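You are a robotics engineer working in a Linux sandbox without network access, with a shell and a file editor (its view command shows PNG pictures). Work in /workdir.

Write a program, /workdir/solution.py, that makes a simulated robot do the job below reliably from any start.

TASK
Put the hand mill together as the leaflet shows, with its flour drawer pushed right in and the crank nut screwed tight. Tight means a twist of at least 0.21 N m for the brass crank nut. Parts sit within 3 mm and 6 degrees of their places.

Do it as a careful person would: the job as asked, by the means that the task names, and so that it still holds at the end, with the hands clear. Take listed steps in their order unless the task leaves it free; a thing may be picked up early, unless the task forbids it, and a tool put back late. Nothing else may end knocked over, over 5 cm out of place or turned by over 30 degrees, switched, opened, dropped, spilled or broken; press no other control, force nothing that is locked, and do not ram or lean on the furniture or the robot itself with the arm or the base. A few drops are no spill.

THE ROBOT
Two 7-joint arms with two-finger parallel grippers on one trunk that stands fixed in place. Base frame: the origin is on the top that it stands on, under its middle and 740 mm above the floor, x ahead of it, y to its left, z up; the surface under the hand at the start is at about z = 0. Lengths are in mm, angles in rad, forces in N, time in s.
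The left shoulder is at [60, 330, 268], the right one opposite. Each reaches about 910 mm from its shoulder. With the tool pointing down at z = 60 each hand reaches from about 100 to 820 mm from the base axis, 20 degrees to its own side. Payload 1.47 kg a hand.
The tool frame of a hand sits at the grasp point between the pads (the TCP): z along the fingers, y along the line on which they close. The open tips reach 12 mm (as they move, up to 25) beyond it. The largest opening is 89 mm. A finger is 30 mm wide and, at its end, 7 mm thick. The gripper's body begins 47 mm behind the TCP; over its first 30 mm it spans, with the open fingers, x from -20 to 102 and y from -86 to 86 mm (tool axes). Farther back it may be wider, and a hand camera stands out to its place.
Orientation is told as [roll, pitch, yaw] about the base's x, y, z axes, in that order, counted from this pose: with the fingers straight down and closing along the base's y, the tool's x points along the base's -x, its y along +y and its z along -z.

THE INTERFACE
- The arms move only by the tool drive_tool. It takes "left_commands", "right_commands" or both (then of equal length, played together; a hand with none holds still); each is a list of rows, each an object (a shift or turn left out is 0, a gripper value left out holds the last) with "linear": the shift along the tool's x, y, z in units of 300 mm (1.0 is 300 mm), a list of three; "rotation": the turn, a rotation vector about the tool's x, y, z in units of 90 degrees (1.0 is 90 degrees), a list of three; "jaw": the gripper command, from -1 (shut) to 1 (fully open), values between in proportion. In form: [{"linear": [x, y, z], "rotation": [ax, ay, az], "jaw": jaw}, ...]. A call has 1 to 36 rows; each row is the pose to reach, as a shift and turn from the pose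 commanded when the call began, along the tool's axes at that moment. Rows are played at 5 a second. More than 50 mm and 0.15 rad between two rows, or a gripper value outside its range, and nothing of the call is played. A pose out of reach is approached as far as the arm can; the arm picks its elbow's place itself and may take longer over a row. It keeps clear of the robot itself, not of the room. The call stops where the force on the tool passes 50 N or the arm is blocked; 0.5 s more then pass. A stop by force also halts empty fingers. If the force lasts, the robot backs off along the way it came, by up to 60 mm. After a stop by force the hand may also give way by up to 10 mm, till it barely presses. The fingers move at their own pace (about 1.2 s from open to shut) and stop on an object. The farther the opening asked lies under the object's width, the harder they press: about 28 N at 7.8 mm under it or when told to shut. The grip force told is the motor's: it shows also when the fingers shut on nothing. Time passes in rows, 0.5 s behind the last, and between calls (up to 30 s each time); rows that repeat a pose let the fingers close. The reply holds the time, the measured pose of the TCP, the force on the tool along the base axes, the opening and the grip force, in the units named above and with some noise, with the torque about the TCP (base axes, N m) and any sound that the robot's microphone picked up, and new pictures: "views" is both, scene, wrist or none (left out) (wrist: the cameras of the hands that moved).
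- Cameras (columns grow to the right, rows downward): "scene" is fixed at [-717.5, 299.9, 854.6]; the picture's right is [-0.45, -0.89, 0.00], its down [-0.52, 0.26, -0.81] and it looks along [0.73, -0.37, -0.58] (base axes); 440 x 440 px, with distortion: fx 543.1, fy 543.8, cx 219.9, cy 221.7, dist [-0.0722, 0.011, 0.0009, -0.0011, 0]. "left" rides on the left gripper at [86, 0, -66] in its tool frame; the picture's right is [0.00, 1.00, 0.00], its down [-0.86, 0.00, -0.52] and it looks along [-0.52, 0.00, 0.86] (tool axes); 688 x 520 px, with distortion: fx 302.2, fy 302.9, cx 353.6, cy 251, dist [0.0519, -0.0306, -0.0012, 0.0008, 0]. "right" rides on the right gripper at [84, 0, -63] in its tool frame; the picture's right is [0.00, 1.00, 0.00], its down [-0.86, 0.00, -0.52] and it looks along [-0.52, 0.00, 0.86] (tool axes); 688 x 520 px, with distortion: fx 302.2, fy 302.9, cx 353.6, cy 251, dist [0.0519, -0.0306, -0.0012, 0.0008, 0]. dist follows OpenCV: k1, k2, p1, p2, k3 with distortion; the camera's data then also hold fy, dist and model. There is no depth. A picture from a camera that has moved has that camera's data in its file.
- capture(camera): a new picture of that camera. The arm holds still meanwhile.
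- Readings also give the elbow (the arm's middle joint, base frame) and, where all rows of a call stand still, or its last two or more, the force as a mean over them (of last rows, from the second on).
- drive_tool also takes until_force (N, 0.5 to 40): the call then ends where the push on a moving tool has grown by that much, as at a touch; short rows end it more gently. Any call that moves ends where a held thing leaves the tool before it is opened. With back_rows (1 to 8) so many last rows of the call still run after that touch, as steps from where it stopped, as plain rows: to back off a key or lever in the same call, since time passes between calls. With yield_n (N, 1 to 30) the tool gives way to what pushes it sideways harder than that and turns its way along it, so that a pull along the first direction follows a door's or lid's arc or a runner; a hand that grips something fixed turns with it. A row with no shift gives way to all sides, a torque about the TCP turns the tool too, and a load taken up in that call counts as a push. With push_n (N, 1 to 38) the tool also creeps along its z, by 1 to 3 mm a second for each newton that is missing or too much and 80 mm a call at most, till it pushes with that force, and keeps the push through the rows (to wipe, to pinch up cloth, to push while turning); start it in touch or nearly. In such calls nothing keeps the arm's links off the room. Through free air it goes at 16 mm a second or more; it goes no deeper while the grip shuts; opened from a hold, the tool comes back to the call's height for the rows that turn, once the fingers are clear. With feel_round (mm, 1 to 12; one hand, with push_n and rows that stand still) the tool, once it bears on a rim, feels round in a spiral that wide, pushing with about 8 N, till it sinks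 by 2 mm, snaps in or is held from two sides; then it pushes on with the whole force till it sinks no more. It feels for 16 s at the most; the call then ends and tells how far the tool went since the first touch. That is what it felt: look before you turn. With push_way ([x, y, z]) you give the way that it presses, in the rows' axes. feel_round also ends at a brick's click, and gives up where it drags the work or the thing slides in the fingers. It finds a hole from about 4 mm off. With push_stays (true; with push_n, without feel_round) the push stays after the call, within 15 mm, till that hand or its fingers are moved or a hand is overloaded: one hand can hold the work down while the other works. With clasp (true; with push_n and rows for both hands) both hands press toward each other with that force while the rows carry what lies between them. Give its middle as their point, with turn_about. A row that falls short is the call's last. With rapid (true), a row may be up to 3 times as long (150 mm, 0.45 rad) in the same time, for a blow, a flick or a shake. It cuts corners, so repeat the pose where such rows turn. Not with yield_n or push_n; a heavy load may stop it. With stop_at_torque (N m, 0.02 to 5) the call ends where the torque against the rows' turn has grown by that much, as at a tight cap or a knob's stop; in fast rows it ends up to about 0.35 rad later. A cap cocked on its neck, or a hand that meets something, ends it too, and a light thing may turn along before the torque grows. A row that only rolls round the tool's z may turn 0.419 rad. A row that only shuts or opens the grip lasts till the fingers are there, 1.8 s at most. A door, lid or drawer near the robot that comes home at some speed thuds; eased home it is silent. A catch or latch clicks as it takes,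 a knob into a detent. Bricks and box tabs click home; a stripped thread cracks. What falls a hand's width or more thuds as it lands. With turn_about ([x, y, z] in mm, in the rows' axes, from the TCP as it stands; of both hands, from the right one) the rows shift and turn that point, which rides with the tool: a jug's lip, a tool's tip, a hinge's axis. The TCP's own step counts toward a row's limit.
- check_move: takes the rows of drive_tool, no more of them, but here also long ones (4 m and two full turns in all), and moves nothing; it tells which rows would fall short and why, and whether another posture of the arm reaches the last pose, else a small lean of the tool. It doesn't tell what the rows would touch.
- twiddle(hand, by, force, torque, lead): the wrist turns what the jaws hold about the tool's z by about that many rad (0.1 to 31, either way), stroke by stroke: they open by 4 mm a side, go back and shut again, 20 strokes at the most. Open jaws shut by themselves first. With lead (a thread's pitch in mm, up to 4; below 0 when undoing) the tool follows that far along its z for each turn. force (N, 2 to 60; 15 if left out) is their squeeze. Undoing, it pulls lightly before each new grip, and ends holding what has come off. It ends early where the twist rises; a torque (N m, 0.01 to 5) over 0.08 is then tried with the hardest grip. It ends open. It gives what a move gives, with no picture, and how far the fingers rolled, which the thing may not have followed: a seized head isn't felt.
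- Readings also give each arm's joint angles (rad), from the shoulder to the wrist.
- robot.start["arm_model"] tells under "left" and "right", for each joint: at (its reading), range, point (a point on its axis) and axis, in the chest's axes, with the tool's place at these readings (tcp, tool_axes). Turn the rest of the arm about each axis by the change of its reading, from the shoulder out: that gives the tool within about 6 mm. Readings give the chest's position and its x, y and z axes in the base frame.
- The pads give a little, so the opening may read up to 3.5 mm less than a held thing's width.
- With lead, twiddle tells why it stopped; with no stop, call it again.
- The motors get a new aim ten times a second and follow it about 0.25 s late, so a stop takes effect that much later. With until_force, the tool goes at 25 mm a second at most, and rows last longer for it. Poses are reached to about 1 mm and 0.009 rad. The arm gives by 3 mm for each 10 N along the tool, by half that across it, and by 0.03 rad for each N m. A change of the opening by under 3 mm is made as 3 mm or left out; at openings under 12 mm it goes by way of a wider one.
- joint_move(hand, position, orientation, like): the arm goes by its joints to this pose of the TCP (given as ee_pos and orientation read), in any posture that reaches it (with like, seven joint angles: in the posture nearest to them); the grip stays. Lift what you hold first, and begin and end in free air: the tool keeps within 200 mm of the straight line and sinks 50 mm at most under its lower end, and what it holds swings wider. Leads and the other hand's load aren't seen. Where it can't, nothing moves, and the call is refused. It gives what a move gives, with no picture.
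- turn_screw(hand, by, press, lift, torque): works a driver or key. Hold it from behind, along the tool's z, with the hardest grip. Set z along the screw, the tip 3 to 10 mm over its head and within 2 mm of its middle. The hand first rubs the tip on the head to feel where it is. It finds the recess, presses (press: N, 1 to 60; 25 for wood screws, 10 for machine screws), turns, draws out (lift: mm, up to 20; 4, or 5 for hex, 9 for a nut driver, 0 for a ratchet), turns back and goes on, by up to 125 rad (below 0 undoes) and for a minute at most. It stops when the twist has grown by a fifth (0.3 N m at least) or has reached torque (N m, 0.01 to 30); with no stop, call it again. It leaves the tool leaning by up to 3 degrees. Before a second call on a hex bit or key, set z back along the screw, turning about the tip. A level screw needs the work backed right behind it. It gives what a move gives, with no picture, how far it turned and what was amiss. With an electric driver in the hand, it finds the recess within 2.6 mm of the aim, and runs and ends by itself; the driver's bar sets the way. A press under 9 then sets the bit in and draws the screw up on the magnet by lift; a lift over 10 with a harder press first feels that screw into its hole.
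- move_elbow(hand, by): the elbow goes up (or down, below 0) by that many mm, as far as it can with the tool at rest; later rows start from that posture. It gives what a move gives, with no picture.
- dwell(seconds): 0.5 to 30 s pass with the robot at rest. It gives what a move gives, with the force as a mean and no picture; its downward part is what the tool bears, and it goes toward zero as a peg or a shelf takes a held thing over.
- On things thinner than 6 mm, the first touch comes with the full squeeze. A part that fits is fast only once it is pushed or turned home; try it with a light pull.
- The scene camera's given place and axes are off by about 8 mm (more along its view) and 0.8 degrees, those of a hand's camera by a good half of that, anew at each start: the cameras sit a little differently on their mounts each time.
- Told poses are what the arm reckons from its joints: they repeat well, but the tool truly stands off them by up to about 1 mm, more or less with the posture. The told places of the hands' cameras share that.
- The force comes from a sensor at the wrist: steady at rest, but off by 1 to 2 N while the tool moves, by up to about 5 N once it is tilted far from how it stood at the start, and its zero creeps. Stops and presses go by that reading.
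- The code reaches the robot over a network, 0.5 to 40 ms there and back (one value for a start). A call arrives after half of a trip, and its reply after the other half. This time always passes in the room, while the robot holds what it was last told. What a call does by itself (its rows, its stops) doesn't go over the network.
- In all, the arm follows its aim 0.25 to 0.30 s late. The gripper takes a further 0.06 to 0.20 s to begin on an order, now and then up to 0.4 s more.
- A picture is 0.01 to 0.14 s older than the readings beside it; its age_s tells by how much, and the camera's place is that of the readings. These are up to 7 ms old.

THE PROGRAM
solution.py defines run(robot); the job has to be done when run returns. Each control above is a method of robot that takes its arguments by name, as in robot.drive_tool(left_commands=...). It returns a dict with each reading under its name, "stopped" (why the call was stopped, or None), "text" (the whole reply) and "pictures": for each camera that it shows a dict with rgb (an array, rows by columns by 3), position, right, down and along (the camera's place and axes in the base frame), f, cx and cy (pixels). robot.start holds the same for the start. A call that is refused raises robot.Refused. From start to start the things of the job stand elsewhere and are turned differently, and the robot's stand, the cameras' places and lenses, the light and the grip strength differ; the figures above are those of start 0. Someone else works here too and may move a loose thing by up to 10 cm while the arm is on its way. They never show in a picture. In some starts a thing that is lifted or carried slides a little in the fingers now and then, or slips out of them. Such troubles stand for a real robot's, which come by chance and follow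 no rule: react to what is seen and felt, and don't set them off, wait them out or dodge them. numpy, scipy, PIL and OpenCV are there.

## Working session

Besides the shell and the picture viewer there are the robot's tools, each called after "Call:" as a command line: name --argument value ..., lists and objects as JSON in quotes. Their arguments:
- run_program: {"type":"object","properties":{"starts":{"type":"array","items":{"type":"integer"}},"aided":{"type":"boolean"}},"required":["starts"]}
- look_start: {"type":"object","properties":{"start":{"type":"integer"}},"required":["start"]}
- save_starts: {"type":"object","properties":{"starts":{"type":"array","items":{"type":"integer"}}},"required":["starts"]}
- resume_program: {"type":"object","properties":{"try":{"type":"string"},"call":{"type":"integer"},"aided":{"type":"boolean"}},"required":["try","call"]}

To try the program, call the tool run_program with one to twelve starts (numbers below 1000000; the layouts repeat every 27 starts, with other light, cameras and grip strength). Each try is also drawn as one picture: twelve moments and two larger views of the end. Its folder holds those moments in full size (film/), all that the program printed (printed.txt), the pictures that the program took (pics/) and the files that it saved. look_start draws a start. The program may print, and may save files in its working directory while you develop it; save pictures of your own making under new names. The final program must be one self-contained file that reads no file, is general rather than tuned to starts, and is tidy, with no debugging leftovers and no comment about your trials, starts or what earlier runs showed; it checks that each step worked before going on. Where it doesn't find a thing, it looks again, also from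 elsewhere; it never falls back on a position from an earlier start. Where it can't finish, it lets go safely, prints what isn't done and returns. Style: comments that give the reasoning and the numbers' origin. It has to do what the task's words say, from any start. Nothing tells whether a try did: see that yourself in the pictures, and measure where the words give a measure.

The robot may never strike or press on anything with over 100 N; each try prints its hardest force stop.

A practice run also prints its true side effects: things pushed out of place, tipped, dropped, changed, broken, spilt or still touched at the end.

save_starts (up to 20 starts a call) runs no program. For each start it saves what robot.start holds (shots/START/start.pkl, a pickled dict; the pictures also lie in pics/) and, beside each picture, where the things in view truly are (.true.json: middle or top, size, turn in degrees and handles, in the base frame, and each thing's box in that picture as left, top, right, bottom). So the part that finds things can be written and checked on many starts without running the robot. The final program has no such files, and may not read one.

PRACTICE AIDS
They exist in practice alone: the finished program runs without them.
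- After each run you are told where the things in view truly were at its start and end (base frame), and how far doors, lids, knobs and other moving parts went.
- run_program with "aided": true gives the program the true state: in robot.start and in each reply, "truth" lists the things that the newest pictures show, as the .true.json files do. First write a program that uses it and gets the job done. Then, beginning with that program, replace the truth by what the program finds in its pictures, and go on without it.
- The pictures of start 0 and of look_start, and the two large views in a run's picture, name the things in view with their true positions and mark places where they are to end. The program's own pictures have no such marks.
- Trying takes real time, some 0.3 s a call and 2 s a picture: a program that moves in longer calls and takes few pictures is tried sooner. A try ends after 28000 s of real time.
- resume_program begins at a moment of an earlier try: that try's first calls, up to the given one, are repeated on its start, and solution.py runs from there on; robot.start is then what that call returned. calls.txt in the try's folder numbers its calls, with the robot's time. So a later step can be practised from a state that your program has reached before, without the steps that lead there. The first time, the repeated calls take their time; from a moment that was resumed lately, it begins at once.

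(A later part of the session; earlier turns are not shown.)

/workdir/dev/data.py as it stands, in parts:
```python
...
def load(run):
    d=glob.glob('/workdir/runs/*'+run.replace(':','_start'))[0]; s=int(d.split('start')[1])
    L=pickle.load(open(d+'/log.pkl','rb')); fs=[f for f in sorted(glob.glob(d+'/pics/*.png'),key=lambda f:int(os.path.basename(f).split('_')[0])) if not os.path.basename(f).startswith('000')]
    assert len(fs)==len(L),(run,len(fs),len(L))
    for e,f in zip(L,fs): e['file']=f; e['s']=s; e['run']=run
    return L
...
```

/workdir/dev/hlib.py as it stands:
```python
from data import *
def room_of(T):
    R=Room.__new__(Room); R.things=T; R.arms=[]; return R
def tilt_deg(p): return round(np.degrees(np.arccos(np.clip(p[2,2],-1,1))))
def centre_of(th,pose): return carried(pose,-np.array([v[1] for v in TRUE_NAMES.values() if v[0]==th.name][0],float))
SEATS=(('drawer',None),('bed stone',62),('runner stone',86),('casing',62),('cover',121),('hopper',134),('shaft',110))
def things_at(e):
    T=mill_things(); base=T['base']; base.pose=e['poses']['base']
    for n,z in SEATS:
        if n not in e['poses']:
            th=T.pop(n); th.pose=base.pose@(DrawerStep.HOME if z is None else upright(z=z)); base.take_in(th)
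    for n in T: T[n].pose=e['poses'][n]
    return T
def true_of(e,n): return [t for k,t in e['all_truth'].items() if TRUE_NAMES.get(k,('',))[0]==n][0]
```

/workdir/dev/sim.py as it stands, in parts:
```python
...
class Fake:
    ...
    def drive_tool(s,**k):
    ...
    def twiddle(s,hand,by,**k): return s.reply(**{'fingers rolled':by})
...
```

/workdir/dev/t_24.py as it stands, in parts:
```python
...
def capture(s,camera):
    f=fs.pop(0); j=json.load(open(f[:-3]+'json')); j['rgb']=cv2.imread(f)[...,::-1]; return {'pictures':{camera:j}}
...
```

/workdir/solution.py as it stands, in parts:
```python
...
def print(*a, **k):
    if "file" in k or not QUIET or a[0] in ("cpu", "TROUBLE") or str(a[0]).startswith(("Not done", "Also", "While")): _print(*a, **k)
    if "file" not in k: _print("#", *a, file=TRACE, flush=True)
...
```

```bash
cd /workdir; cat > dev/xn.py <<'EOF'
import numpy as np
class X:
    def __init__(s, robot): s.r=robot; s.tot=0; s.last=robot.start
    def rel(s):
        r=s.r.capture(camera='right'); t={x['name']:x for x in r.get('truth') or []}
        c,n=[t.get(k,{}).get('yaw') for k in ('mill crank','brass crank nut')]
        return f"<{c}/{None if c is None or n is None else (n-c)%360} {t.get('brass crank nut',{}).get('centre')}>"
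    def row(s,a=0,lin=(0,0,0),jaw=None,n=2,**k):
        row={"rotation":[0,0,a/(np.pi/2)],"linear":[x/300 for x in lin]}
        if jaw is not None: row['jaw']=jaw
        s.last=s.r.drive_tool(right_commands=[row]*n,**k); s.tot+=a; return s.last
    def turn(s,a,per=0.3,**k):
        n=int(abs(a)/per)+1
        s.last=s.r.drive_tool(right_commands=[{"rotation":[0,0,a*(i+1)/n/(np.pi/2)]} for i in range(n)],**k); s.tot+=a
        return s.mz()
    def mz(s): return round(100*s.last['right_moment'][2])
    def steps(s,a,n):
        out=[]
        for _ in range(n): s.row(a); out.append(s.mz())
        return out
    def back(s,a):
        s.row(jaw=0,n=1); s.turn(-a); s.row(jaw=-1,n=1)
EOF
cat dev/xn.py > solution.py; cat >> solution.py <<'EOF'
def run(robot):
    x=X(robot)
    r=robot.capture(camera='right'); print([t for t in r['truth'] if 'nut' in t['name'] or 'crank' in t['name']])
    print(x.turn(1.0,0.05), x.rel())
    r=robot.twiddle(hand='right',by=8,force=60,torque=1.0,lead=1.25)
    print(' | '.join(l for l in r['text'].splitlines() if not l.startswith(('left_','right_','chest','truth')))[:700]); print(r['right_ee_pos'],r['right_joint angles'],r['right_grip_width'], x.rel())
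    r=robot.twiddle(hand='right',by=8,force=60,torque=0.5)
    print(' | '.join(l for l in r['text'].splitlines() if not l.startswith(('left_','right_','chest','truth')))[:700]); print(r['right_ee_pos'],r['right_joint angles'],r['right_grip_width'], x.rel())
    x.back(1.0); print(x.steps(0.045,20), x.rel())
    x.back(0.9); print('fast',x.turn(0.8,0.41), x.rel())
    x.back(0.8); print('fast',x.turn(0.8,0.41), x.rel())
    x.back(0.8); print(x.steps(0.045,20), x.rel())
EOF
```

```text
(no output)
```

Call:
resume_program --try "046_start141" --call 362 --aided true

```text
start 141: the program ran to its end; ended at 898 s after 65 calls; force stops 0; side effects: quern nut is still touched; picture: runs/051_start141/film.png
truly, at the start (base frame, mm): hand mill base middle [277.0, -346.0, 49.0], turned -159.0 degrees; flour drawer middle [303.0, -78.0, 20.0], turned 94.0 degrees; grey bed stone middle [789.0, -351.0, 12.0], turned -177.0 degrees; beige runner stone middle [398.0, -470.0, 20.0], turned -80.0 degrees; stone casing middle [385.0, 24.0, 33.0], turned -49.0 degrees; mill cover middle [164.0, 27.0, 14.0], turned -33.0 degrees; blue hopper middle [514.0, -146.0, 30.0], turned -40.0 degrees; drive shaft middle [635.0, -407.0, 80.0], turned -42.0 degrees; mill crank middle [141.0, 187.0, 23.0], turned 83.0 degrees; brass crank nut middle [558.0, -246.0, 9.0], turned -10.0 degrees; mill leaflet middle [678.0, -64.0, 133.0], turned -45.0 degrees; shaft holder middle [635.0, -407.0, 20.0], turned -42.0 degrees
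truly, at the end (base frame, mm): hand mill base middle [277.0, -346.0, 49.0], turned -159.0 degrees; flour drawer middle [266.0, -318.0, 35.0], turned -159.0 degrees; beige runner stone middle [284.0, -364.0, 106.0], turned 158.0 degrees; stone casing middle [284.0, -364.0, 95.0], turned -27.0 degrees; mill cover middle [284.0, -364.0, 135.0], turned -79.0 degrees; blue hopper middle [285.0, -364.0, 164.0], turned -35.0 degrees; drive shaft middle [285.0, -363.0, 182.0], turned 158.0 degrees; mill crank middle [286.0, -359.0, 251.0], turned 69.0 degrees; brass crank nut middle [285.0, -363.0, 248.0], turned 92.0 degrees; shaft holder middle [634.0, -407.0, 20.0], turned -42.0 degrees
[{'name': 'mill crank', 'centre': [284.0, -361.0, 251.0], 'size': [155.0, 36.0, 46.0], 'yaw': 92.0, 'tilt': 0, 'foot_top_z': [228.0, 274.0]}, {'name': 'brass crank nut', 'centre': [284.0, -365.0, 248.0], 'size': [29.0, 29.0, 17.0], 'yaw': -168.0, 'tilt': 0, 'foot_top_z': [240.0, 257.0]}]
14 <67.0/68.0 [284.0, -365.0, 248.0]>
t: 781.9 | fingers rolled: 7.994 | strokes: 4
[286.0, -355.5, 268.2] [-0.867, -1.066, 0.485, 2.602, 0.421, 1.555, 0.909] 43.9 <64.0/22.0 [282.0, -362.0, 248.0]>
t: 841.5 | fingers rolled: 1.92 | strokes: 2 | stopped: the grip shut on nothing
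[286.5, -352.3, 281.7] [-0.658, -0.972, 0.356, 2.569, 0.298, 1.527, 0.621] 0.0 <69.0/23.0 [284.0, -364.0, 248.0]>
[0, 0, 0, 1, 0, 0, 0, 0, 0, 0, 0, 0, 0, 0, 0, 0, 0, 0, 0, -1] <69.0/23.0 [284.0, -364.0, 248.0]>
fast 0 <69.0/23.0 [284.0, -364.0, 248.0]>
fast 0 <69.0/23.0 [284.0, -364.0, 248.0]>
[0, 0, 0, 0, -1, 0, 0, -1, -1, -1, 0, 0, 0, -1, 0, 0, -1, 0, 0, -1] <69.0/23.0 [285.0, -363.0, 248.0]>
```

```bash
cd /workdir; cat dev/xn.py > solution.py; cat >> solution.py <<'EOF'
def run(robot):
    x=X(robot)
    print(x.turn(0.5,0.06)); x.back(2.5)
    print('fast',x.turn(3.6,0.41), x.last['stopped'], x.rel())
    x.back(0.6); print(x.steps(0.05,12), x.rel())
    x.back(3.4); print('fast',x.turn(3.0,0.41), x.rel())
    x.back(3.0); print('rapid',x.turn(3.0,0.44,rapid=True), x.rel())
    x.back(0.6); print(x.steps(0.05,12), x.rel(), x.last['right_ee_pos'], x.last['text'][-200:])
EOF
```

```text
(no output)
```

Call:
resume_program --try "046_start141" --call 362 --aided true

```text
start 141: the program ran to its end; ended at 791 s after 48 calls; force stops 0; side effects: quern nut is still touched; picture: runs/052_start141/film.png
truly, at the start (base frame, mm): hand mill base middle [277.0, -346.0, 49.0], turned -159.0 degrees; flour drawer middle [303.0, -78.0, 20.0], turned 94.0 degrees; grey bed stone middle [789.0, -351.0, 12.0], turned -177.0 degrees; beige runner stone middle [398.0, -470.0, 20.0], turned -80.0 degrees; stone casing middle [385.0, 24.0, 33.0], turned -49.0 degrees; mill cover middle [164.0, 27.0, 14.0], turned -33.0 degrees; blue hopper middle [514.0, -146.0, 30.0], turned -40.0 degrees; drive shaft middle [635.0, -407.0, 80.0], turned -42.0 degrees; mill crank middle [141.0, 187.0, 23.0], turned 83.0 degrees; brass crank nut middle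 [558.0, -246.0, 9.0], turned -10.0 degrees; mill leaflet middle [678.0, -64.0, 133.0], turned -45.0 degrees; shaft holder middle [635.0, -407.0, 20.0], turned -42.0 degrees
truly, at the end (base frame, mm): hand mill base middle [277.0, -346.0, 49.0], turned -159.0 degrees; flour drawer middle [266.0, -318.0, 35.0], turned -159.0 degrees; beige runner stone middle [284.0, -365.0, 106.0], turned -111.0 degrees; stone casing middle [284.0, -364.0, 95.0], turned -28.0 degrees; mill cover middle [284.0, -364.0, 135.0], turned -80.0 degrees; blue hopper middle [284.0, -365.0, 164.0], turned -34.0 degrees; drive shaft middle [284.0, -365.0, 182.0], turned -114.0 degrees; mill crank middle [280.0, -364.0, 251.0], turned 156.0 degrees; brass crank nut middle [284.0, -366.0, 248.0], turned 178.0 degrees; shaft holder middle [634.0, -407.0, 20.0], turned -42.0 degrees
10
fast 5 None <67.0/22.0 [284.0, -366.0, 248.0]>
[17, 14, 0, 15, 26, 36, 41, 40, 30, 28, 24, 20] <62.0/21.0 [280.0, -364.0, 249.0]>
fast 8 <1.0/22.0 [310.0, -365.0, 249.0]>
rapid 4 <-172.0/23.0 [285.0, -365.0, 248.0]>
[2, 2, 3, 2, 5, 4, 4, 4, 3, 5, 5, 5] <156.0/22.0 [284.0, -366.0, 248.0]> [283.5, -365.6, 267.9] ]
right_elbow: [179.0, -57.1, 270.0]
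right joints allow a turn about the tool's z of: [1.396, -6.283]
chest position: [-0.1, 0.1, 267.9]
chest axes: [[1.0, 0.0, 0.0], [0.0, 1.0, 0.0], [0.0, 0.0, 1.0]]
```

```bash
cd /workdir/dev; export OMP_NUM_THREADS=1; cat > t_x2.py <<'EOF'
from hlib import *
import sys
for run,s in [('046',140),('046',141),('046',142),('046',143)]+[('050',k) for k in range(144,150)]:
    L=load(f'{run}:{s}')
    i=[k for k,e in enumerate(L) if e['where']=='look_at_nut'][0]
    def g(e,n): 
        t=e['all_truth'].get(n); return t and t['yaw']
    e0=L[i-1]; 
    print(s,e0['where'],e0['call'],'nut',g(e0,'brass crank nut'),e0['all_truth']['brass crank nut']['centre'][2],'shaft',g(e0,'drive shaft'),'crank',g(e0,'mill crank'),'rel0',(g(e0,'brass crank nut')-g(e0,'mill crank'))%360, '| after twiddle', (g(L[i],'brass crank nut')-g(L[i],'mill crank'))%360, 'sh-cr',(g(L[i],'drive shaft')-g(L[i],'mill crank'))%360, L[i]['all_truth']['brass crank nut']['foot_top_z'],L[i]['all_truth']['drive shaft']['foot_top_z'], L[i]['all_truth']['drive shaft']['size'])
EOF
python3 t_x2.py; grep -n "nut" src/22_mill.py src/20_parts.py | head; grep -n '"crank"' -A8 src/22_mill.py | head -40; grep -n '"shaft"' -A6 src/22_mill.py | head -20; ls ../runs/052_start141/pics | head -20
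```

```text
140 lower 348 nut -59.0 256.0 shaft -38.0 crank 52.0 rel0 249.0 | after twiddle 246.0 sh-cr 270.0 [240.0, 257.0] [110.0, 254.0] [14.0, 14.0, 144.0]
141 lower 321 nut -10.0 256.0 shaft -46.0 crank -136.0 rel0 126.0 | after twiddle 122.0 sh-cr 90.0 [240.0, 257.0] [110.0, 254.0] [14.0, 14.0, 144.0]
142 lower 307 nut 94.0 256.0 shaft -52.0 crank -52.0 rel0 146.0 | after twiddle 142.0 sh-cr 0.0 [240.0, 257.0] [110.0, 254.0] [14.0, 14.0, 144.0]
143 lower 485 nut -55.0 256.0 shaft 64.0 crank -116.0 rel0 61.0 | after twiddle 53.0 sh-cr 180.0 [240.0, 257.0] [110.0, 254.0] [14.0, 14.0, 144.0]
144 lower 249 nut -132.0 256.0 shaft -22.0 crank 68.0 rel0 160.0 | after twiddle 153.0 sh-cr 270.0 [240.0, 257.0] [110.0, 254.0] [14.0, 14.0, 144.0]
145 lower 275 nut -26.0 256.0 shaft -17.0 crank -107.0 rel0 81.0 | after twiddle 76.0 sh-cr 90.0 [240.0, 257.0] [110.0, 254.0] [14.0, 14.0, 144.0]
146 lower 289 nut 14.0 256.0 shaft -2.0 crank -2.0 rel0 16.0 | after twiddle 9.0 sh-cr 359.0 [240.0, 257.0] [110.0, 254.0] [14.0, 14.0, 144.0]
147 lower 404 nut 139.0 256.0 shaft 37.0 crank 127.0 rel0 12.0 | after twiddle 6.0 sh-cr 270.0 [240.0, 257.0] [110.0, 254.0] [14.0, 14.0, 144.0]
148 lower 393 nut -10.0 256.0 shaft -27.0 crank 63.0 rel0 287.0 | after twiddle 282.0 sh-cr 270.0 [240.0, 257.0] [110.0, 254.0] [14.0, 14.0, 144.0]
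149 lower 345 nut -76.0 256.0 shaft -135.0 crank 45.0 rel0 239.0 | after twiddle 173.0 sh-cr 180.0 [240.0, 257.0] [110.0, 254.0] [14.0, 14.0, 144.0]
src/22_mill.py:67:        Thing("nut", [(BRASS, drum(8.5, 0, 5)), (BRASS, drum(14.7, 5, 17)), (HOLE, drum(4, -1, 18))],
src/22_mill.py:97:    "nut": ([circle(8.8, 0), circle(-4.5, 0.5), circle(14.7, 5), circle(14.7, 17, NEAR)], [(14.7, 5, 14.7, 17)])}
58:        Thing("crank",
59-              [(IRON, block(-55, 76, -8, 8, 0, 5)), (IRON, drum(12.5, 0, 12)), (IRON, drum(17.5, 0, 15, x=-55)),
60-               (WALNUT, drum(11, 5, 42, x=70)), (WALNUT, drum(8, 42, 46, x=70))],
61-              [circle(12.5, 11.1, FAR), circle(12.2, 0.2, NEAR, 1), square(-10.6, 11.8),
62-               circle(17.8, 13.1, FAR, 1, x=-55), circle(16, 0.2, NEAR, 1, x=-55),
63-               circle(11, 39.4, x=70),
64-               rectangle(13, 58, -8, 8, 4.8, FAR, 1, sides=(0, 2)),
65-               rectangle(13, 58, -8, 8, 0.5, NEAR, 1, sides=(0, 2)),
66-               rectangle(-36, -13, -8, 8, 4.8, FAR, 1, sides=(0, 2))]),
--
93:    "crank": ([circle(12.5, 0, FAR), circle(12.8, 11.5, NEAR), square(-10.4, 0), circle(17.2, 0, FAR, x=-55),
94-               circle(17.2, 15, NEAR, x=-55), rectangle(13, 76, -8, 8, 0, FAR, sides=(0, 1, 2)),
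95-               rectangle(13, 58, -8, 8, 5, NEAR, sides=(0, 2)), rectangle(-36, -13, -8, 8, 0, FAR, sides=(0, 2)),
96-               circle(9, 45, NEAR, x=70)], [(10.5, 12, 11, 39, 70)]),
97-    "nut": ([circle(8.8, 0), circle(-4.5, 0.5), circle(14.7, 5), circle(14.7, 17, NEAR)], [(14.7, 5, 14.7, 17)])}
55:        Shaft("shaft", [(STEEL, block(-5, 5, -5, 5, 0, 18)), (STEEL, drum(7.2, 18, 119)),
56-                        (STEEL, block(-5, 5, -5, 5, 119, 129.5)), (STEEL, drum(3.2, 129.5, 144))],
57-              [circle(3, 143.4)], symmetry=4),
58-        Thing("crank",
59-              [(IRON, block(-55, 76, -8, 8, 0, 5)), (IRON, drum(12.5, 0, 12)), (IRON, drum(17.5, 0, 15, x=-55)),
60-               (WALNUT, drum(11, 5, 42, x=70)), (WALNUT, drum(8, 42, 46, x=70))],
61-              [circle(12.5, 11.1, FAR), circle(12.2, 0.2, NEAR, 1), square(-10.6, 11.8),
--
90:    "shaft": ([square(10, 0.3, FAR), circle(2.8, 143.5, NEAR)], [(7, 18, 7, 119), (3.6, 131, 3.6, 142.5)],
91-              circle(6.8, 18), circle(6.8, 119), square(9.8, 129.4),
92-              *[line((x, y, z0), (x, y, z1), (x / 7, y / 7, 0)) for x, y in product((-5, 5), repeat=2) for z0, z1 in ((0, 18), (119, 129.5))]),
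93-    "crank": ([circle(12.5, 0, FAR), circle(12.8, 11.5, NEAR), square(-10.4, 0), circle(17.2, 0, FAR, x=-55),
94-               circle(17.2, 15, NEAR, x=-55), rectangle(13, 76, -8, 8, 0, FAR, sides=(0, 1, 2)),
95-               rectangle(13, 58, -8, 8, 5, NEAR, sides=(0, 2)), rectangle(-36, -13, -8, 8, 0, FAR, sides=(0, 2)),
96-               circle(9, 45, NEAR, x=70)], [(10.5, 12, 11, 39, 70)]),
413_right.json
413_right.png
429_right.json
429_right.png
434_right.json
434_right.png
440_right.json
440_right.png
456_right.json
456_right.png
```

```bash
cd /workdir; cat >> dev/xn.py <<'EOF'
    def R(s,h):
        from scipy.spatial.transform import Rotation as Ro
        return Ro.from_euler('xyz',s.last[h+'_orientation']).as_matrix()@np.diag([-1.,1,-1])
    def mv(s,h,lin=(0,0,0),rot=(0,0,0),n=2,ramp=1):
        R=s.R(h); l=R.T@np.array(lin,float)/300; w=R.T@np.array(rot,float)/(np.pi/2)
        rows=[{"linear":(l*(i+1)/ramp).tolist(),"rotation":(w*(i+1)/ramp).tolist()} for i in range(ramp)]
        s.last=s.r.drive_tool(**{h+'_commands':rows+rows[-1:]*(n-1)}); return s.mz()
    def fm(s): return f"F{np.round(s.last['right_contact_force']).astype(int).tolist()} M{np.round(100*np.array(s.last['right_moment'])).astype(int).tolist()}".replace(' ','')
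    def until(s,lim,a=0.045,n=24):
        out=[]
        for _ in range(n):
            s.row(a); out.append(s.mz())
            if out[-1]>=lim: break
        return out
EOF
cat dev/xn.py > solution.py; cat >> solution.py <<'EOF'
def run(robot):
    x=X(robot)
    x.mv('left',(0,0,-28),ramp=4); print(x.last['left_ee_pos'],x.last['left_contact_force'])
    x.turn(0.85,0.06)
    for k in range(4):
        x.tot=0
        print(*x.until(36,n=22), x.fm(), x.rel())
        x.back(x.tot+0.1*k)
EOF
```

```text
(no output)
```

Call:
resume_program --try "046_start141" --call 362 --aided true

```text
start 141: the program ran to its end; ended at 781 s after 43 calls; force stops 0; side effects: quern crank is still touched; quern nut is still touched; picture: runs/053_start141/film.png
truly, at the start (base frame, mm): hand mill base middle [277.0, -346.0, 49.0], turned -159.0 degrees; flour drawer middle [303.0, -78.0, 20.0], turned 94.0 degrees; grey bed stone middle [789.0, -351.0, 12.0], turned -177.0 degrees; beige runner stone middle [398.0, -470.0, 20.0], turned -80.0 degrees; stone casing middle [385.0, 24.0, 33.0], turned -49.0 degrees; mill cover middle [164.0, 27.0, 14.0], turned -33.0 degrees; blue hopper middle [514.0, -146.0, 30.0], turned -40.0 degrees; drive shaft middle [635.0, -407.0, 80.0], turned -42.0 degrees; mill crank middle [141.0, 187.0, 23.0], turned 83.0 degrees; brass crank nut middle [558.0, -246.0, 9.0], turned -10.0 degrees; mill leaflet middle [678.0, -64.0, 133.0], turned -45.0 degrees; shaft holder middle [635.0, -407.0, 20.0], turned -42.0 degrees
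truly, at the end (base frame, mm): hand mill base middle [277.0, -346.0, 49.0], turned -159.0 degrees; flour drawer middle [266.0, -318.0, 35.0], turned -159.0 degrees; beige runner stone middle [284.0, -364.0, 106.0], turned 159.0 degrees; stone casing middle [284.0, -365.0, 95.0], turned -27.0 degrees; mill cover middle [284.0, -365.0, 135.0], turned -81.0 degrees; blue hopper middle [284.0, -364.0, 164.0], turned -38.0 degrees; drive shaft middle [284.0, -365.0, 182.0], turned 159.0 degrees; mill crank middle [286.0, -361.0, 251.0], turned 70.0 degrees; brass crank nut middle [285.0, -365.0, 248.0], turned 136.0 degrees; shaft holder middle [634.0, -407.0, 20.0], turned -42.0 degrees; mill leaflet middle [678.0, -64.0, 133.0], turned -45.0 degrees
[337.6, -310.2, 240.1] [-0.4, -0.8, -0.3]
11 10 15 32 41 F[-4,5,1]M[15,7,41] <66.0/66.0 [284.0, -365.0, 248.0]>
16 24 33 39 F[-4,4,2]M[22,11,39] <66.0/66.0 [285.0, -364.0, 248.0]>
14 6 11 25 34 38 F[-4,4,1]M[8,-2,38] <66.0/66.0 [285.0, -364.0, 248.0]>
20 30 27 26 19 13 6 19 27 36 F[-4,4,1]M[6,5,36] <67.0/65.0 [285.0, -365.0, 248.0]>
```

```bash
cd /workdir; cat dev/xn.py > solution.py; cat >> solution.py <<'EOF'
def run(robot):
    x=X(robot)
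    x.turn(0.95,0.08); x.tot=0
    P=[('null',(-2,2,0),0),('anti',(2,-2,0),0),('s+',(2.5,2.5,0),0),('s-',(-2.5,-2.5,0),0),('down',(0,0,-5),0),('up',(0,0,2),0),
       ('rx+',0,(0.05,0,0)),('rx-',0,(-0.05,0,0)),('ry+',0,(0,0.05,0)),('ry-',0,(0,-0.05,0))]
    for name,l,w in P:
        l=np.array(l if l!=0 else (0,0,0),float); w=np.array(w if w!=0 else (0,0,0),float)
        x.tot=0
        u=x.until(25,a=0.05,n=20)
        x.mv('right',l,w,n=1); a=x.fm()
        v=x.steps(0.04,2)
        b=x.fm()
        x.mv('right',-l,-w,n=1)
        print(name,*u,'|',a,*v,b,x.rel())
        x.back(x.tot)
EOF
```

```text
(no output)
```

Call:
resume_program --try "046_start141" --call 362 --aided true

```text
start 141: the program ran to its end; ended at 876 s after 140 calls; force stops 0; side effects: quern nut is still touched; picture: runs/054_start141/film.png
truly, at the start (base frame, mm): hand mill base middle [277.0, -346.0, 49.0], turned -159.0 degrees; flour drawer middle [303.0, -78.0, 20.0], turned 94.0 degrees; grey bed stone middle [789.0, -351.0, 12.0], turned -177.0 degrees; beige runner stone middle [398.0, -470.0, 20.0], turned -80.0 degrees; stone casing middle [385.0, 24.0, 33.0], turned -49.0 degrees; mill cover middle [164.0, 27.0, 14.0], turned -33.0 degrees; blue hopper middle [514.0, -146.0, 30.0], turned -40.0 degrees; drive shaft middle [635.0, -407.0, 80.0], turned -42.0 degrees; mill crank middle [141.0, 187.0, 23.0], turned 83.0 degrees; brass crank nut middle [558.0, -246.0, 9.0], turned -10.0 degrees; mill leaflet middle [678.0, -64.0, 133.0], turned -45.0 degrees; shaft holder middle [635.0, -407.0, 20.0], turned -42.0 degrees
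truly, at the end (base frame, mm): hand mill base middle [277.0, -346.0, 49.0], turned -159.0 degrees; flour drawer middle [266.0, -318.0, 35.0], turned -159.0 degrees; beige runner stone middle [284.0, -365.0, 106.0], turned 154.0 degrees; stone casing middle [284.0, -365.0, 95.0], turned -27.0 degrees; mill cover middle [283.0, -365.0, 135.0], turned -80.0 degrees; blue hopper middle [284.0, -365.0, 164.0], turned -34.0 degrees; drive shaft middle [284.0, -365.0, 182.0], turned 157.0 degrees; mill crank middle [285.0, -362.0, 251.0], turned 67.0 degrees; brass crank nut middle [283.0, -366.0, 248.0], turned 89.0 degrees; shaft holder middle [634.0, -407.0, 20.0], turned -42.0 degrees
null 8 32 | F[0,-1,1]M[-9,-5,10] 28 38 F[-4,3,1]M[0,5,38] <64.0/66.0 [284.0, -364.0, 248.0]>
anti 24 41 | F[-6,7,1]M[22,13,49] 37 35 F[-4,6,1]M[23,4,35] <66.0/66.0 [283.0, -365.0, 248.0]>
s+ 14 19 17 21 18 16 15 16 17 17 17 16 16 19 29 | F[-7,-1,2]M[-6,25,24] 35 35 F[-6,1,2]M[9,2,35] <65.0/26.0 [284.0, -365.0, 248.0]>
s- 16 0 15 24 33 | F[-1,4,1]M[41,-7,13] 15 29 F[-2,4,1]M[24,-4,29] <65.0/21.0 [283.0, -366.0, 249.0]>
down 20 22 16 1 15 27 | F[-3,4,6]M[22,3,24] 33 40 F[-4,5,7]M[10,6,40] <64.0/21.0 [282.0, -364.0, 249.0]>
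up 21 20 16 6 15 24 34 | F[-4,4,-2]M[3,2,33] 39 45 F[-4,5,0]M[7,-1,45] <62.0/21.0 [281.0, -364.0, 249.0]>
rx+ 21 21 15 -1 15 24 35 | F[-3,1,0]M[-25,10,27] 35 43 F[-4,4,0]M[-9,2,43] <63.0/21.0 [282.0, -364.0, 249.0]>
rx- 19 21 17 9 -1 20 31 | F[-2,4,1]M[61,-2,20] 37 38 F[-4,6,1]M[43,3,38] <63.0/21.0 [281.0, -364.0, 249.0]>
ry+ 25 | F[-1,2,0]M[6,-7,15] 22 16 F[-1,3,1]M[16,-1,16] <67.0/21.0 [283.0, -365.0, 248.0]>
ry- 19 19 14 0 14 24 36 | F[-5,3,1]M[8,21,32] 45 40 F[-4,5,1]M[10,10,40] <64.0/21.0 [282.0, -364.0, 248.0]>
```

```bash
cd /workdir; cat dev/xn.py > solution.py; cat >> solution.py <<'EOF'
def run(robot):
    x=X(robot)
    q=lambda: x.last['right_joint angles'][6]
    yaw=lambda: x.last['right_orientation'][2]
    x.back(q()+1.0); x.turn(2.6,0.3); x.back(2.6); x.turn(2.2,0.3); print(x.rel(), q(), yaw())
    # pads face the push: closing axis about 62 deg ahead of the crank's 107 deg
    want=np.radians(107+75-90)+0.45
    d=(want-yaw())%np.pi
    x.back(d); print(q(), yaw())
    x.tot=0; print(*x.until(25,n=16), x.fm(), x.rel()); 
    base=x.tot
    for k in range(9):
        x.back(0.16 if k==0 else x.tot+0.0); x.tot=0
        if k%3==0:
            u=x.steps(0.03,9)
        elif k%3==1:
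            u=x.steps(0.05,2); f=np.array(x.last['right_contact_force'])*[1,1,0]; l=-2.5*f/np.linalg.norm(f)
            x.mv('right',l,n=1); u+=x.steps(0.03,5); x.mv('right',-l,n=1)
        else:
            u=[x.turn(0.8,0.41)]
        print(k,*u,x.fm(),x.rel())
    x.back(0.6); print(*x.steps(0.05,14), x.rel())
EOF
```

```text
(no output)
```

Call:
resume_program --try "046_start142" --call 410 --aided true

```text
start 142: the program ran to its end; ended at 969 s after 137 calls; force stops 0; side effects: quern crank is still touched; quern nut is still touched; picture: runs/055_start142/film.png
truly, at the start (base frame, mm): hand mill base middle [276.0, -149.0, 49.0], turned -31.0 degrees; flour drawer middle [85.0, -83.0, 20.0], turned 108.0 degrees; grey bed stone middle [412.0, -31.0, 12.0], turned 80.0 degrees; beige runner stone middle [384.0, -277.0, 20.0], turned -149.0 degrees; stone casing middle [265.0, 78.0, 33.0], turned -36.0 degrees; mill cover middle [106.0, 116.0, 14.0], turned -11.0 degrees; blue hopper middle [511.0, -124.0, 30.0], turned -144.0 degrees; drive shaft middle [591.0, -355.0, 80.0], turned -74.0 degrees; mill crank middle [279.0, 253.0, 23.0], turned 61.0 degrees; brass crank nut middle [486.0, -276.0, 9.0], turned 56.0 degrees; mill leaflet middle [554.0, 84.0, 133.0], turned -49.0 degrees; shaft holder middle [591.0, -355.0, 20.0], turned -74.0 degrees
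truly, at the end (base frame, mm): hand mill base middle [276.0, -149.0, 49.0], turned -31.0 degrees; flour drawer middle [260.0, -174.0, 35.0], turned -31.0 degrees; beige runner stone middle [286.0, -131.0, 106.0], turned 14.0 degrees; stone casing middle [286.0, -132.0, 95.0], turned -44.0 degrees; mill cover middle [286.0, -132.0, 135.0], turned -19.0 degrees; blue hopper middle [286.0, -131.0, 164.0], turned -175.0 degrees; drive shaft middle [286.0, -131.0, 183.0], turned 104.0 degrees; mill crank middle [283.0, -127.0, 252.0], turned 105.0 degrees; brass crank nut middle [285.0, -132.0, 249.0], turned 131.0 degrees; mill leaflet middle [554.0, 84.0, 133.0], turned -49.0 degrees
<128.0/70.0 [285.0, -132.0, 248.0]> 0.93 2.414
-1.468 -1.08
9 9 8 8 8 8 8 8 13 10 9 21 25 F[-3,0,0]M[-9,-10,25] <106.0/68.0 [285.0, -132.0, 249.0]>
0 5 14 7 19 24 28 33 39 40 F[-5,-1,0]M[-6,-7,40] <104.0/67.0 [285.0, -131.0, 249.0]>
1 15 5 21 26 29 35 41 F[-4,-2,0]M[-19,-11,31] <105.0/66.0 [286.0, -131.0, 249.0]>
2 37 F[-5,1,0]M[-11,-11,37] <103.0/66.0 [285.0, -131.0, 248.0]>
3 17 14 9 9 13 23 28 33 38 F[-5,0,0]M[-4,-2,38] <104.0/65.0 [285.0, -130.0, 249.0]>
4 19 3 19 26 29 34 39 F[-4,-2,0]M[-20,-8,32] <105.0/66.0 [286.0, -130.0, 249.0]>
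5 23 F[-4,0,0]M[-7,9,23] <106.0/62.0 [287.0, -131.0, 248.0]>
6 12 22 19 19 18 17 12 8 10 F[-1,0,0]M[-5,-1,10] <107.0/58.0 [286.0, -131.0, 249.0]>
7 21 23 21 20 18 18 17 F[0,0,0]M[-3,-5,3] <108.0/51.0 [287.0, -130.0, 249.0]>
8 4 F[0,0,0]M[-7,-2,4] <108.0/27.0 [287.0, -132.0, 249.0]>
4 4 21 31 41 43 37 31 25 21 17 9 18 22 <105.0/26.0 [285.0, -132.0, 249.0]>
```

```bash
cd /workdir; ls runs/055_start142/pics | head -30 | tr '\n' ' '; ls runs/050_start145/pics | tr '\n' ' ' | cut -c1-1200; python3 - <<'EOF'
import cv2,json,glob,numpy as np
fs=[sorted(glob.glob('runs/055_start142/pics/*_right.png'))[0], 'runs/050_start145/pics/283_right.png','runs/050_start145/pics/275_right.png']
print(fs)
EOF
cd dev; python3 - <<'EOF'
from hlib import *
for s in (145,144):
    L=load(f'050:{s}')
    i=[k for k,e in enumerate(L) if e['where']=='look_at_nut'][0]
    print([(e['call'],e['where'],e['arm']) for e in L[i-6:i+2]])
EOF
```

```text
466_right.json 466_right.png 483_right.json 483_right.png 497_right.json 497_right.png 510_right.json 510_right.png 515_right.json 515_right.png 528_right.json 528_right.png 542_right.json 542_right.png 547_right.json 547_right.png 560_right.json 560_right.png 573_right.json 573_right.png 578_right.json 578_right.png 597_right.json 597_right.png 000_left.json 000_left.png 000_right.json 000_right.png 000_scene.json 000_scene.png 003_right.json 003_right.png 006_right.json 006_right.png 008_right.json 008_right.png 011_right.json 011_right.png 012_left.json 012_left.png 014_left.json 014_left.png 017_left.json 017_left.png 019_left.json 019_left.png 030_right.json 030_right.png 036_right.json 036_right.png 050_right.json 050_right.png 063_right.json 063_right.png 071_right.json 071_right.png 076_right.json 076_right.png 082_right.json 082_right.png 094_right.json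 094_right.png 098_right.json 098_right.png 103_right.json 103_right.png 106_right.json 106_right.png 110_right.json 110_right.png 116_right.json 116_right.png 121_right.json 121_right.png 126_right.json 126_right.png 129_right.json 129_right.png 132_right.json 132_right.png 137_right.json 137_right.png 143_right.json 143_right.png 150_right.json 150_right.png 156_right.json 156_right.png 159_right.json 159_right.png 162_right.json 162_right.png 174_left.json 174_left.png 180_left.json 180_left.png 185_left.json 185_left.png 189_left.json 189_left.png 192_left.json 192_left.png 205_right.json 205_right.png 210_right.json 210_right.png 217_right.json 217_right.png 22
['runs/055_start142/pics/466_right.png', 'runs/050_start145/pics/283_right.png', 'runs/050_start145/pics/275_right.png']
[(251, 'pick', 'right'), (256, 'pick', 'right'), (265, 'take_aim', 'right'), (269, 'lower', 'right'), (271, 'take_aim', 'right'), (275, 'lower', 'right'), (283, 'look_at_nut', 'right'), (285, 'look_at_nut', 'right')]
[(224, 'lower', 'right'), (227, 'fit_part', 'right'), (231, 'pick', 'right'), (236, 'pick', 'right'), (245, 'take_aim', 'right'), (249, 'lower', 'right'), (257, 'look_at_nut', 'right'), (259, 'look_at_nut', 'right')]
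```

```bash
cd /workdir/dev; python3 - <<'EOF'
from hlib import *
import cv2,json
tiles=[]
for s,calls in ((145,(251,265,283,312)),(144,(231,245,257,279))):
    L=load(f'050:{s}'); row=[]
    for c in calls:
        e=[e for e in L if e['call']==c][0]
        img=cv2.imread(f'/workdir/runs/050_start{s}/pics/{c:03d}_{e["arm"]}.png')
        p=e['pic']; t=e['all_truth']['brass crank nut']; X=np.array(t['centre'])-p['position']
        z=X@p['along']; u=p['cx']+p['f']*(X@p['right'])/z; v=p['cy']+p['f']*(X@p['down'])/z
        r=int(24*p['f']/z); u,v=int(u),int(v)
        pad=cv2.copyMakeBorder(img,200,200,200,200,0)
        row.append(cv2.resize(pad[200+v-r:200+v+r,200+u-r:200+u+r],(400,400),interpolation=cv2.INTER_CUBIC)); print(s,c,t['yaw'],round(z))
    tiles.append(np.hstack(row))
cv2.imwrite('v.png',np.vstack(tiles))
EOF
```

```text
145 251 -54.0 187[ WARN:0@0.277] global loadsave.cpp:275 findDecoder imread_('/workdir/runs/050_start145/pics/265_right.png'): can't open/read file: check file path/integrity
Traceback (most recent call last):
  File "<stdin>", line 13, in <module>
cv2.error: OpenCV(4.12.0) /io/opencv/modules/imgproc/src/resize.cpp:4208: error: (-215:Assertion failed) !ssize.empty() in function 'resize'
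```

View /workdir/dev/v.png

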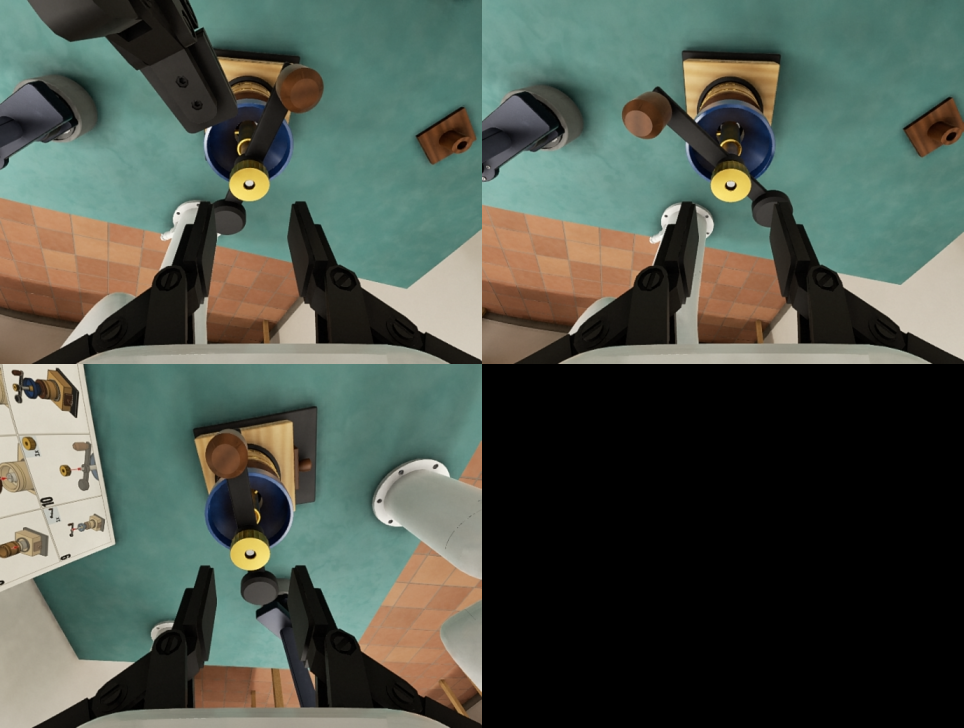

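```bash
cd /workdir/dev; cat pic.py | head -20; python3 - <<'EOF'
from hlib import *
import cv2,json,glob
tiles=[]
for s,calls in ((145,(251,265,283,312)),(144,(231,245,257,279))):
    L=load(f'050:{s}'); row=[]
    fs=[f for f in sorted(glob.glob(f'/workdir/runs/050_start{s}/pics/*.png')) if '/000_' not in f]; print(len(fs),len(L))
    for c in calls:
        i=[k for k,e in enumerate(L) if e['call']==c][0]; e=L[i]
        img=cv2.imread(fs[i])
        p=e['pic']; t=e['all_truth']['brass crank nut']; X=np.array(t['centre'])-p['position']
        z=X@p['along']; u=p['cx']+p['f']*(X@p['right'])/z; v=p['cy']+p['f']*(X@p['down'])/z
        r=int(24*p['f']/z); u,v=int(u),int(v)
        pad=cv2.copyMakeBorder(img,200,200,200,200,0)
        row.append(cv2.resize(pad[200+v-r:200+v+r,200+u-r:200+u+r],(400,400),interpolation=cv2.INTER_CUBIC)); print(s,c,fs[i][-14:],t['yaw'],round(z))
    tiles.append(np.hstack(row))
cv2.imwrite('v.png',np.vstack(tiles))
EOF
```

```text
import sys,glob,cv2,numpy as np,pickle
# pic.py RUN:START call...   : pictures taken at (or just after) these calls
d=glob.glob('/workdir/runs/*'+sys.argv[1].replace(':','_start'))[0]
L=pickle.load(open(d+'/log.pkl','rb')); fs=sorted(glob.glob(d+'/pics/*.png'),key=lambda f:int(f.split('/')[-1].split('_')[0]))[3:]
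print(len(L),len(fs)); ims=[]
for c in map(int,sys.argv[2:]):
    k=[i for i,e in enumerate(L) if e['call']>=c][0]; print(c,L[k]['call'],L[k]['where'],fs[k][-16:])
    ims.append(cv2.resize(cv2.imread(fs[k]),None,fx=.7,fy=.7,interpolation=cv2.INTER_AREA))
while len(ims)%2 and len(ims)>1: ims.append(ims[0]*0)
cv2.imwrite('/workdir/dev/v.png',np.vstack([np.hstack(ims[i:i+2]) for i in range(0,len(ims),2)]))
71 71
145 251 /285_right.png -54.0 187
145 265 /300_right.png -26.0 117
145 283 /322_right.png 90.0 158
145 312 /352_right.png -113.0 157
67 67
144 231 /266_right.png -179.0 187
144 245 /280_right.png -133.0 117
144 257 /296_right.png -18.0 158
144 279 /319_right.png -51.0 155
```

View /workdir/dev/v.png

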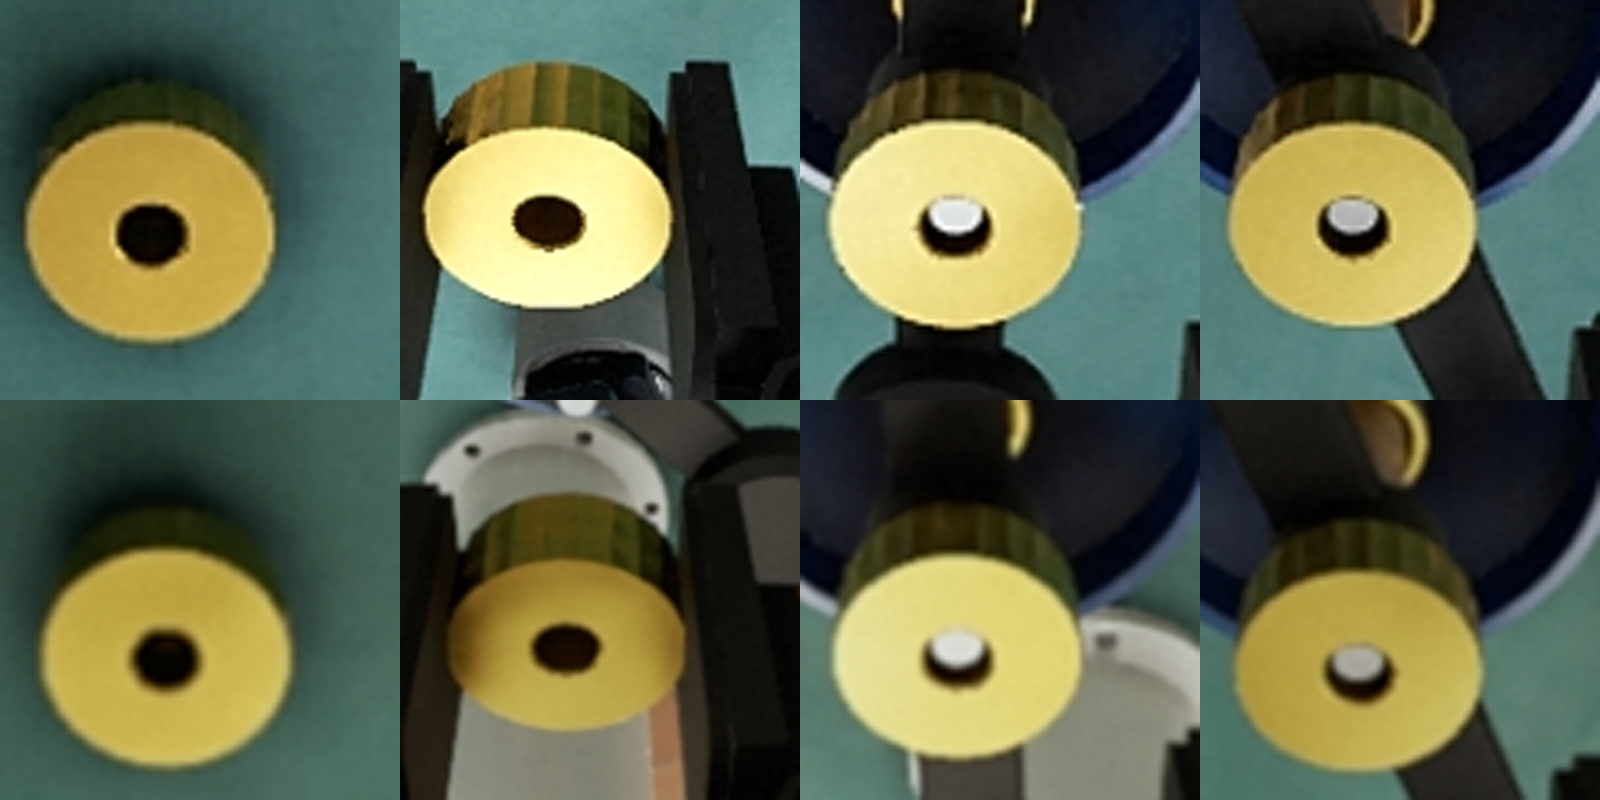

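```bash
cd /workdir; cat dev/xn.py > solution.py; cat >> solution.py <<'EOF'
def run(robot):
    x=X(robot)
    yaw=lambda: x.last['right_orientation'][2]
    x.turn(0.5,0.1)
    J=lambda w: 2*w/88.8-1
    def rows(rs,**k): x.last=robot.drive_tool(right_commands=rs,**k)
    def R(a,lin=(0,0,0),jaw=None):
        r={"rotation":[0,0,a/(np.pi/2)],"linear":[v/300 for v in lin]}
        if jaw is not None: r['jaw']=jaw
        return r
    out=[]
    for k in range(36):
        start=1.0+(k*0.2)%0.52
        b=start-yaw()
        v=k%3 if k>=6 else 0
        n=int(abs(b)/0.4)+1
        rows([R(0,jaw=J(38))]+[R(-b*(i+1)/n) for i in range(n)]+([R(-b),R(-b,jaw=-1)] if v!=1 else []))
        w=x.last['right_grip_width']
        if v==0: rows([R(0.41),R(0.82)])
        elif v==1: rows([R(0.41,jaw=-1),R(0.82),R(1.23)])
        else:
            l=x.R('right').T@np.array([2,-2,0.]); rows([R(0.41,l),R(0.82,l)]); m=x.mz(); x.mv('right',(-2,2,0),n=1)
        print(k,v,w,x.mz(),x.rel().replace('.0',''))
    x.back(0.5); print(*x.steps(0.05,12), x.rel(), x.last['right_ee_pos'])
EOF
```

```text
(no output)
```

Call:
resume_program --try "046_start141" --call 362 --aided true

```text
start 141: the program crashed; ended at 772 s after 27 calls; force stops 0; side effects: quern nut is still touched; picture: runs/056_start141/film.png
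truly, at the start (base frame, mm): hand mill base middle [277.0, -346.0, 49.0], turned -159.0 degrees; flour drawer middle [303.0, -78.0, 20.0], turned 94.0 degrees; grey bed stone middle [789.0, -351.0, 12.0], turned -177.0 degrees; beige runner stone middle [398.0, -470.0, 20.0], turned -80.0 degrees; stone casing middle [385.0, 24.0, 33.0], turned -49.0 degrees; mill cover middle [164.0, 27.0, 14.0], turned -33.0 degrees; blue hopper middle [514.0, -146.0, 30.0], turned -40.0 degrees; drive shaft middle [635.0, -407.0, 80.0], turned -42.0 degrees; mill crank middle [141.0, 187.0, 23.0], turned 83.0 degrees; brass crank nut middle [558.0, -246.0, 9.0], turned -10.0 degrees; mill leaflet middle [678.0, -64.0, 133.0], turned -45.0 degrees; shaft holder middle [635.0, -407.0, 20.0], turned -42.0 degrees
truly, at the end (base frame, mm): hand mill base middle [277.0, -346.0, 49.0], turned -159.0 degrees; flour drawer middle [266.0, -318.0, 35.0], turned -159.0 degrees; stone casing middle [284.0, -365.0, 95.0], turned -27.0 degrees; mill cover middle [284.0, -365.0, 135.0], turned -80.0 degrees; blue hopper middle [285.0, -365.0, 164.0], turned -36.0 degrees; drive shaft middle [285.0, -365.0, 182.0], turned 158.0 degrees; mill crank middle [286.0, -361.0, 251.0], turned 68.0 degrees; brass crank nut middle [285.0, -365.0, 248.0], turned 89.0 degrees; shaft holder middle [634.0, -407.0, 20.0], turned -42.0 degrees
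0 0 30.0 15 <66/64 [284, -365, 248]>
1 0 29.2 45 <64/22 [285, -363, 248]>
2 0 29.6 -1 <68/22 [286, -365, 248]>
3 0 29.2 30 <66/21 [286, -364, 248]>
4 0 30.0 37 <66/21 [286, -363, 248]>
5 0 29.6 19 <66/21 [286, -364, 248]>
6 0 29.6 38 <65/21 [285, -364, 248]>
7 1 38.4 16 <68/21 [286, -365, 248]>
Traceback (most recent call last):
  File "solution.py", line 58, in run
    l=x.R('right').T@np.array([2,-2,0.]); rows([R(0.41,l),R(0.82,l)]); m=x.mz(); x.mv('right',(-2,2,0),n=1)
                                          ~~~~^^^^^^^^^^^^^^^^^^^^^^^
  File "solution.py", line 42, in rows
    def rows(rs,**k): x.last=robot.drive_tool(right_commands=rs,**k)
                             ~~~~~~~~~~~~~~~~^^^^^^^^^^^^^^^^^^^^^^^
Refused: row 1 steps farther than a row can; nothing moved
```

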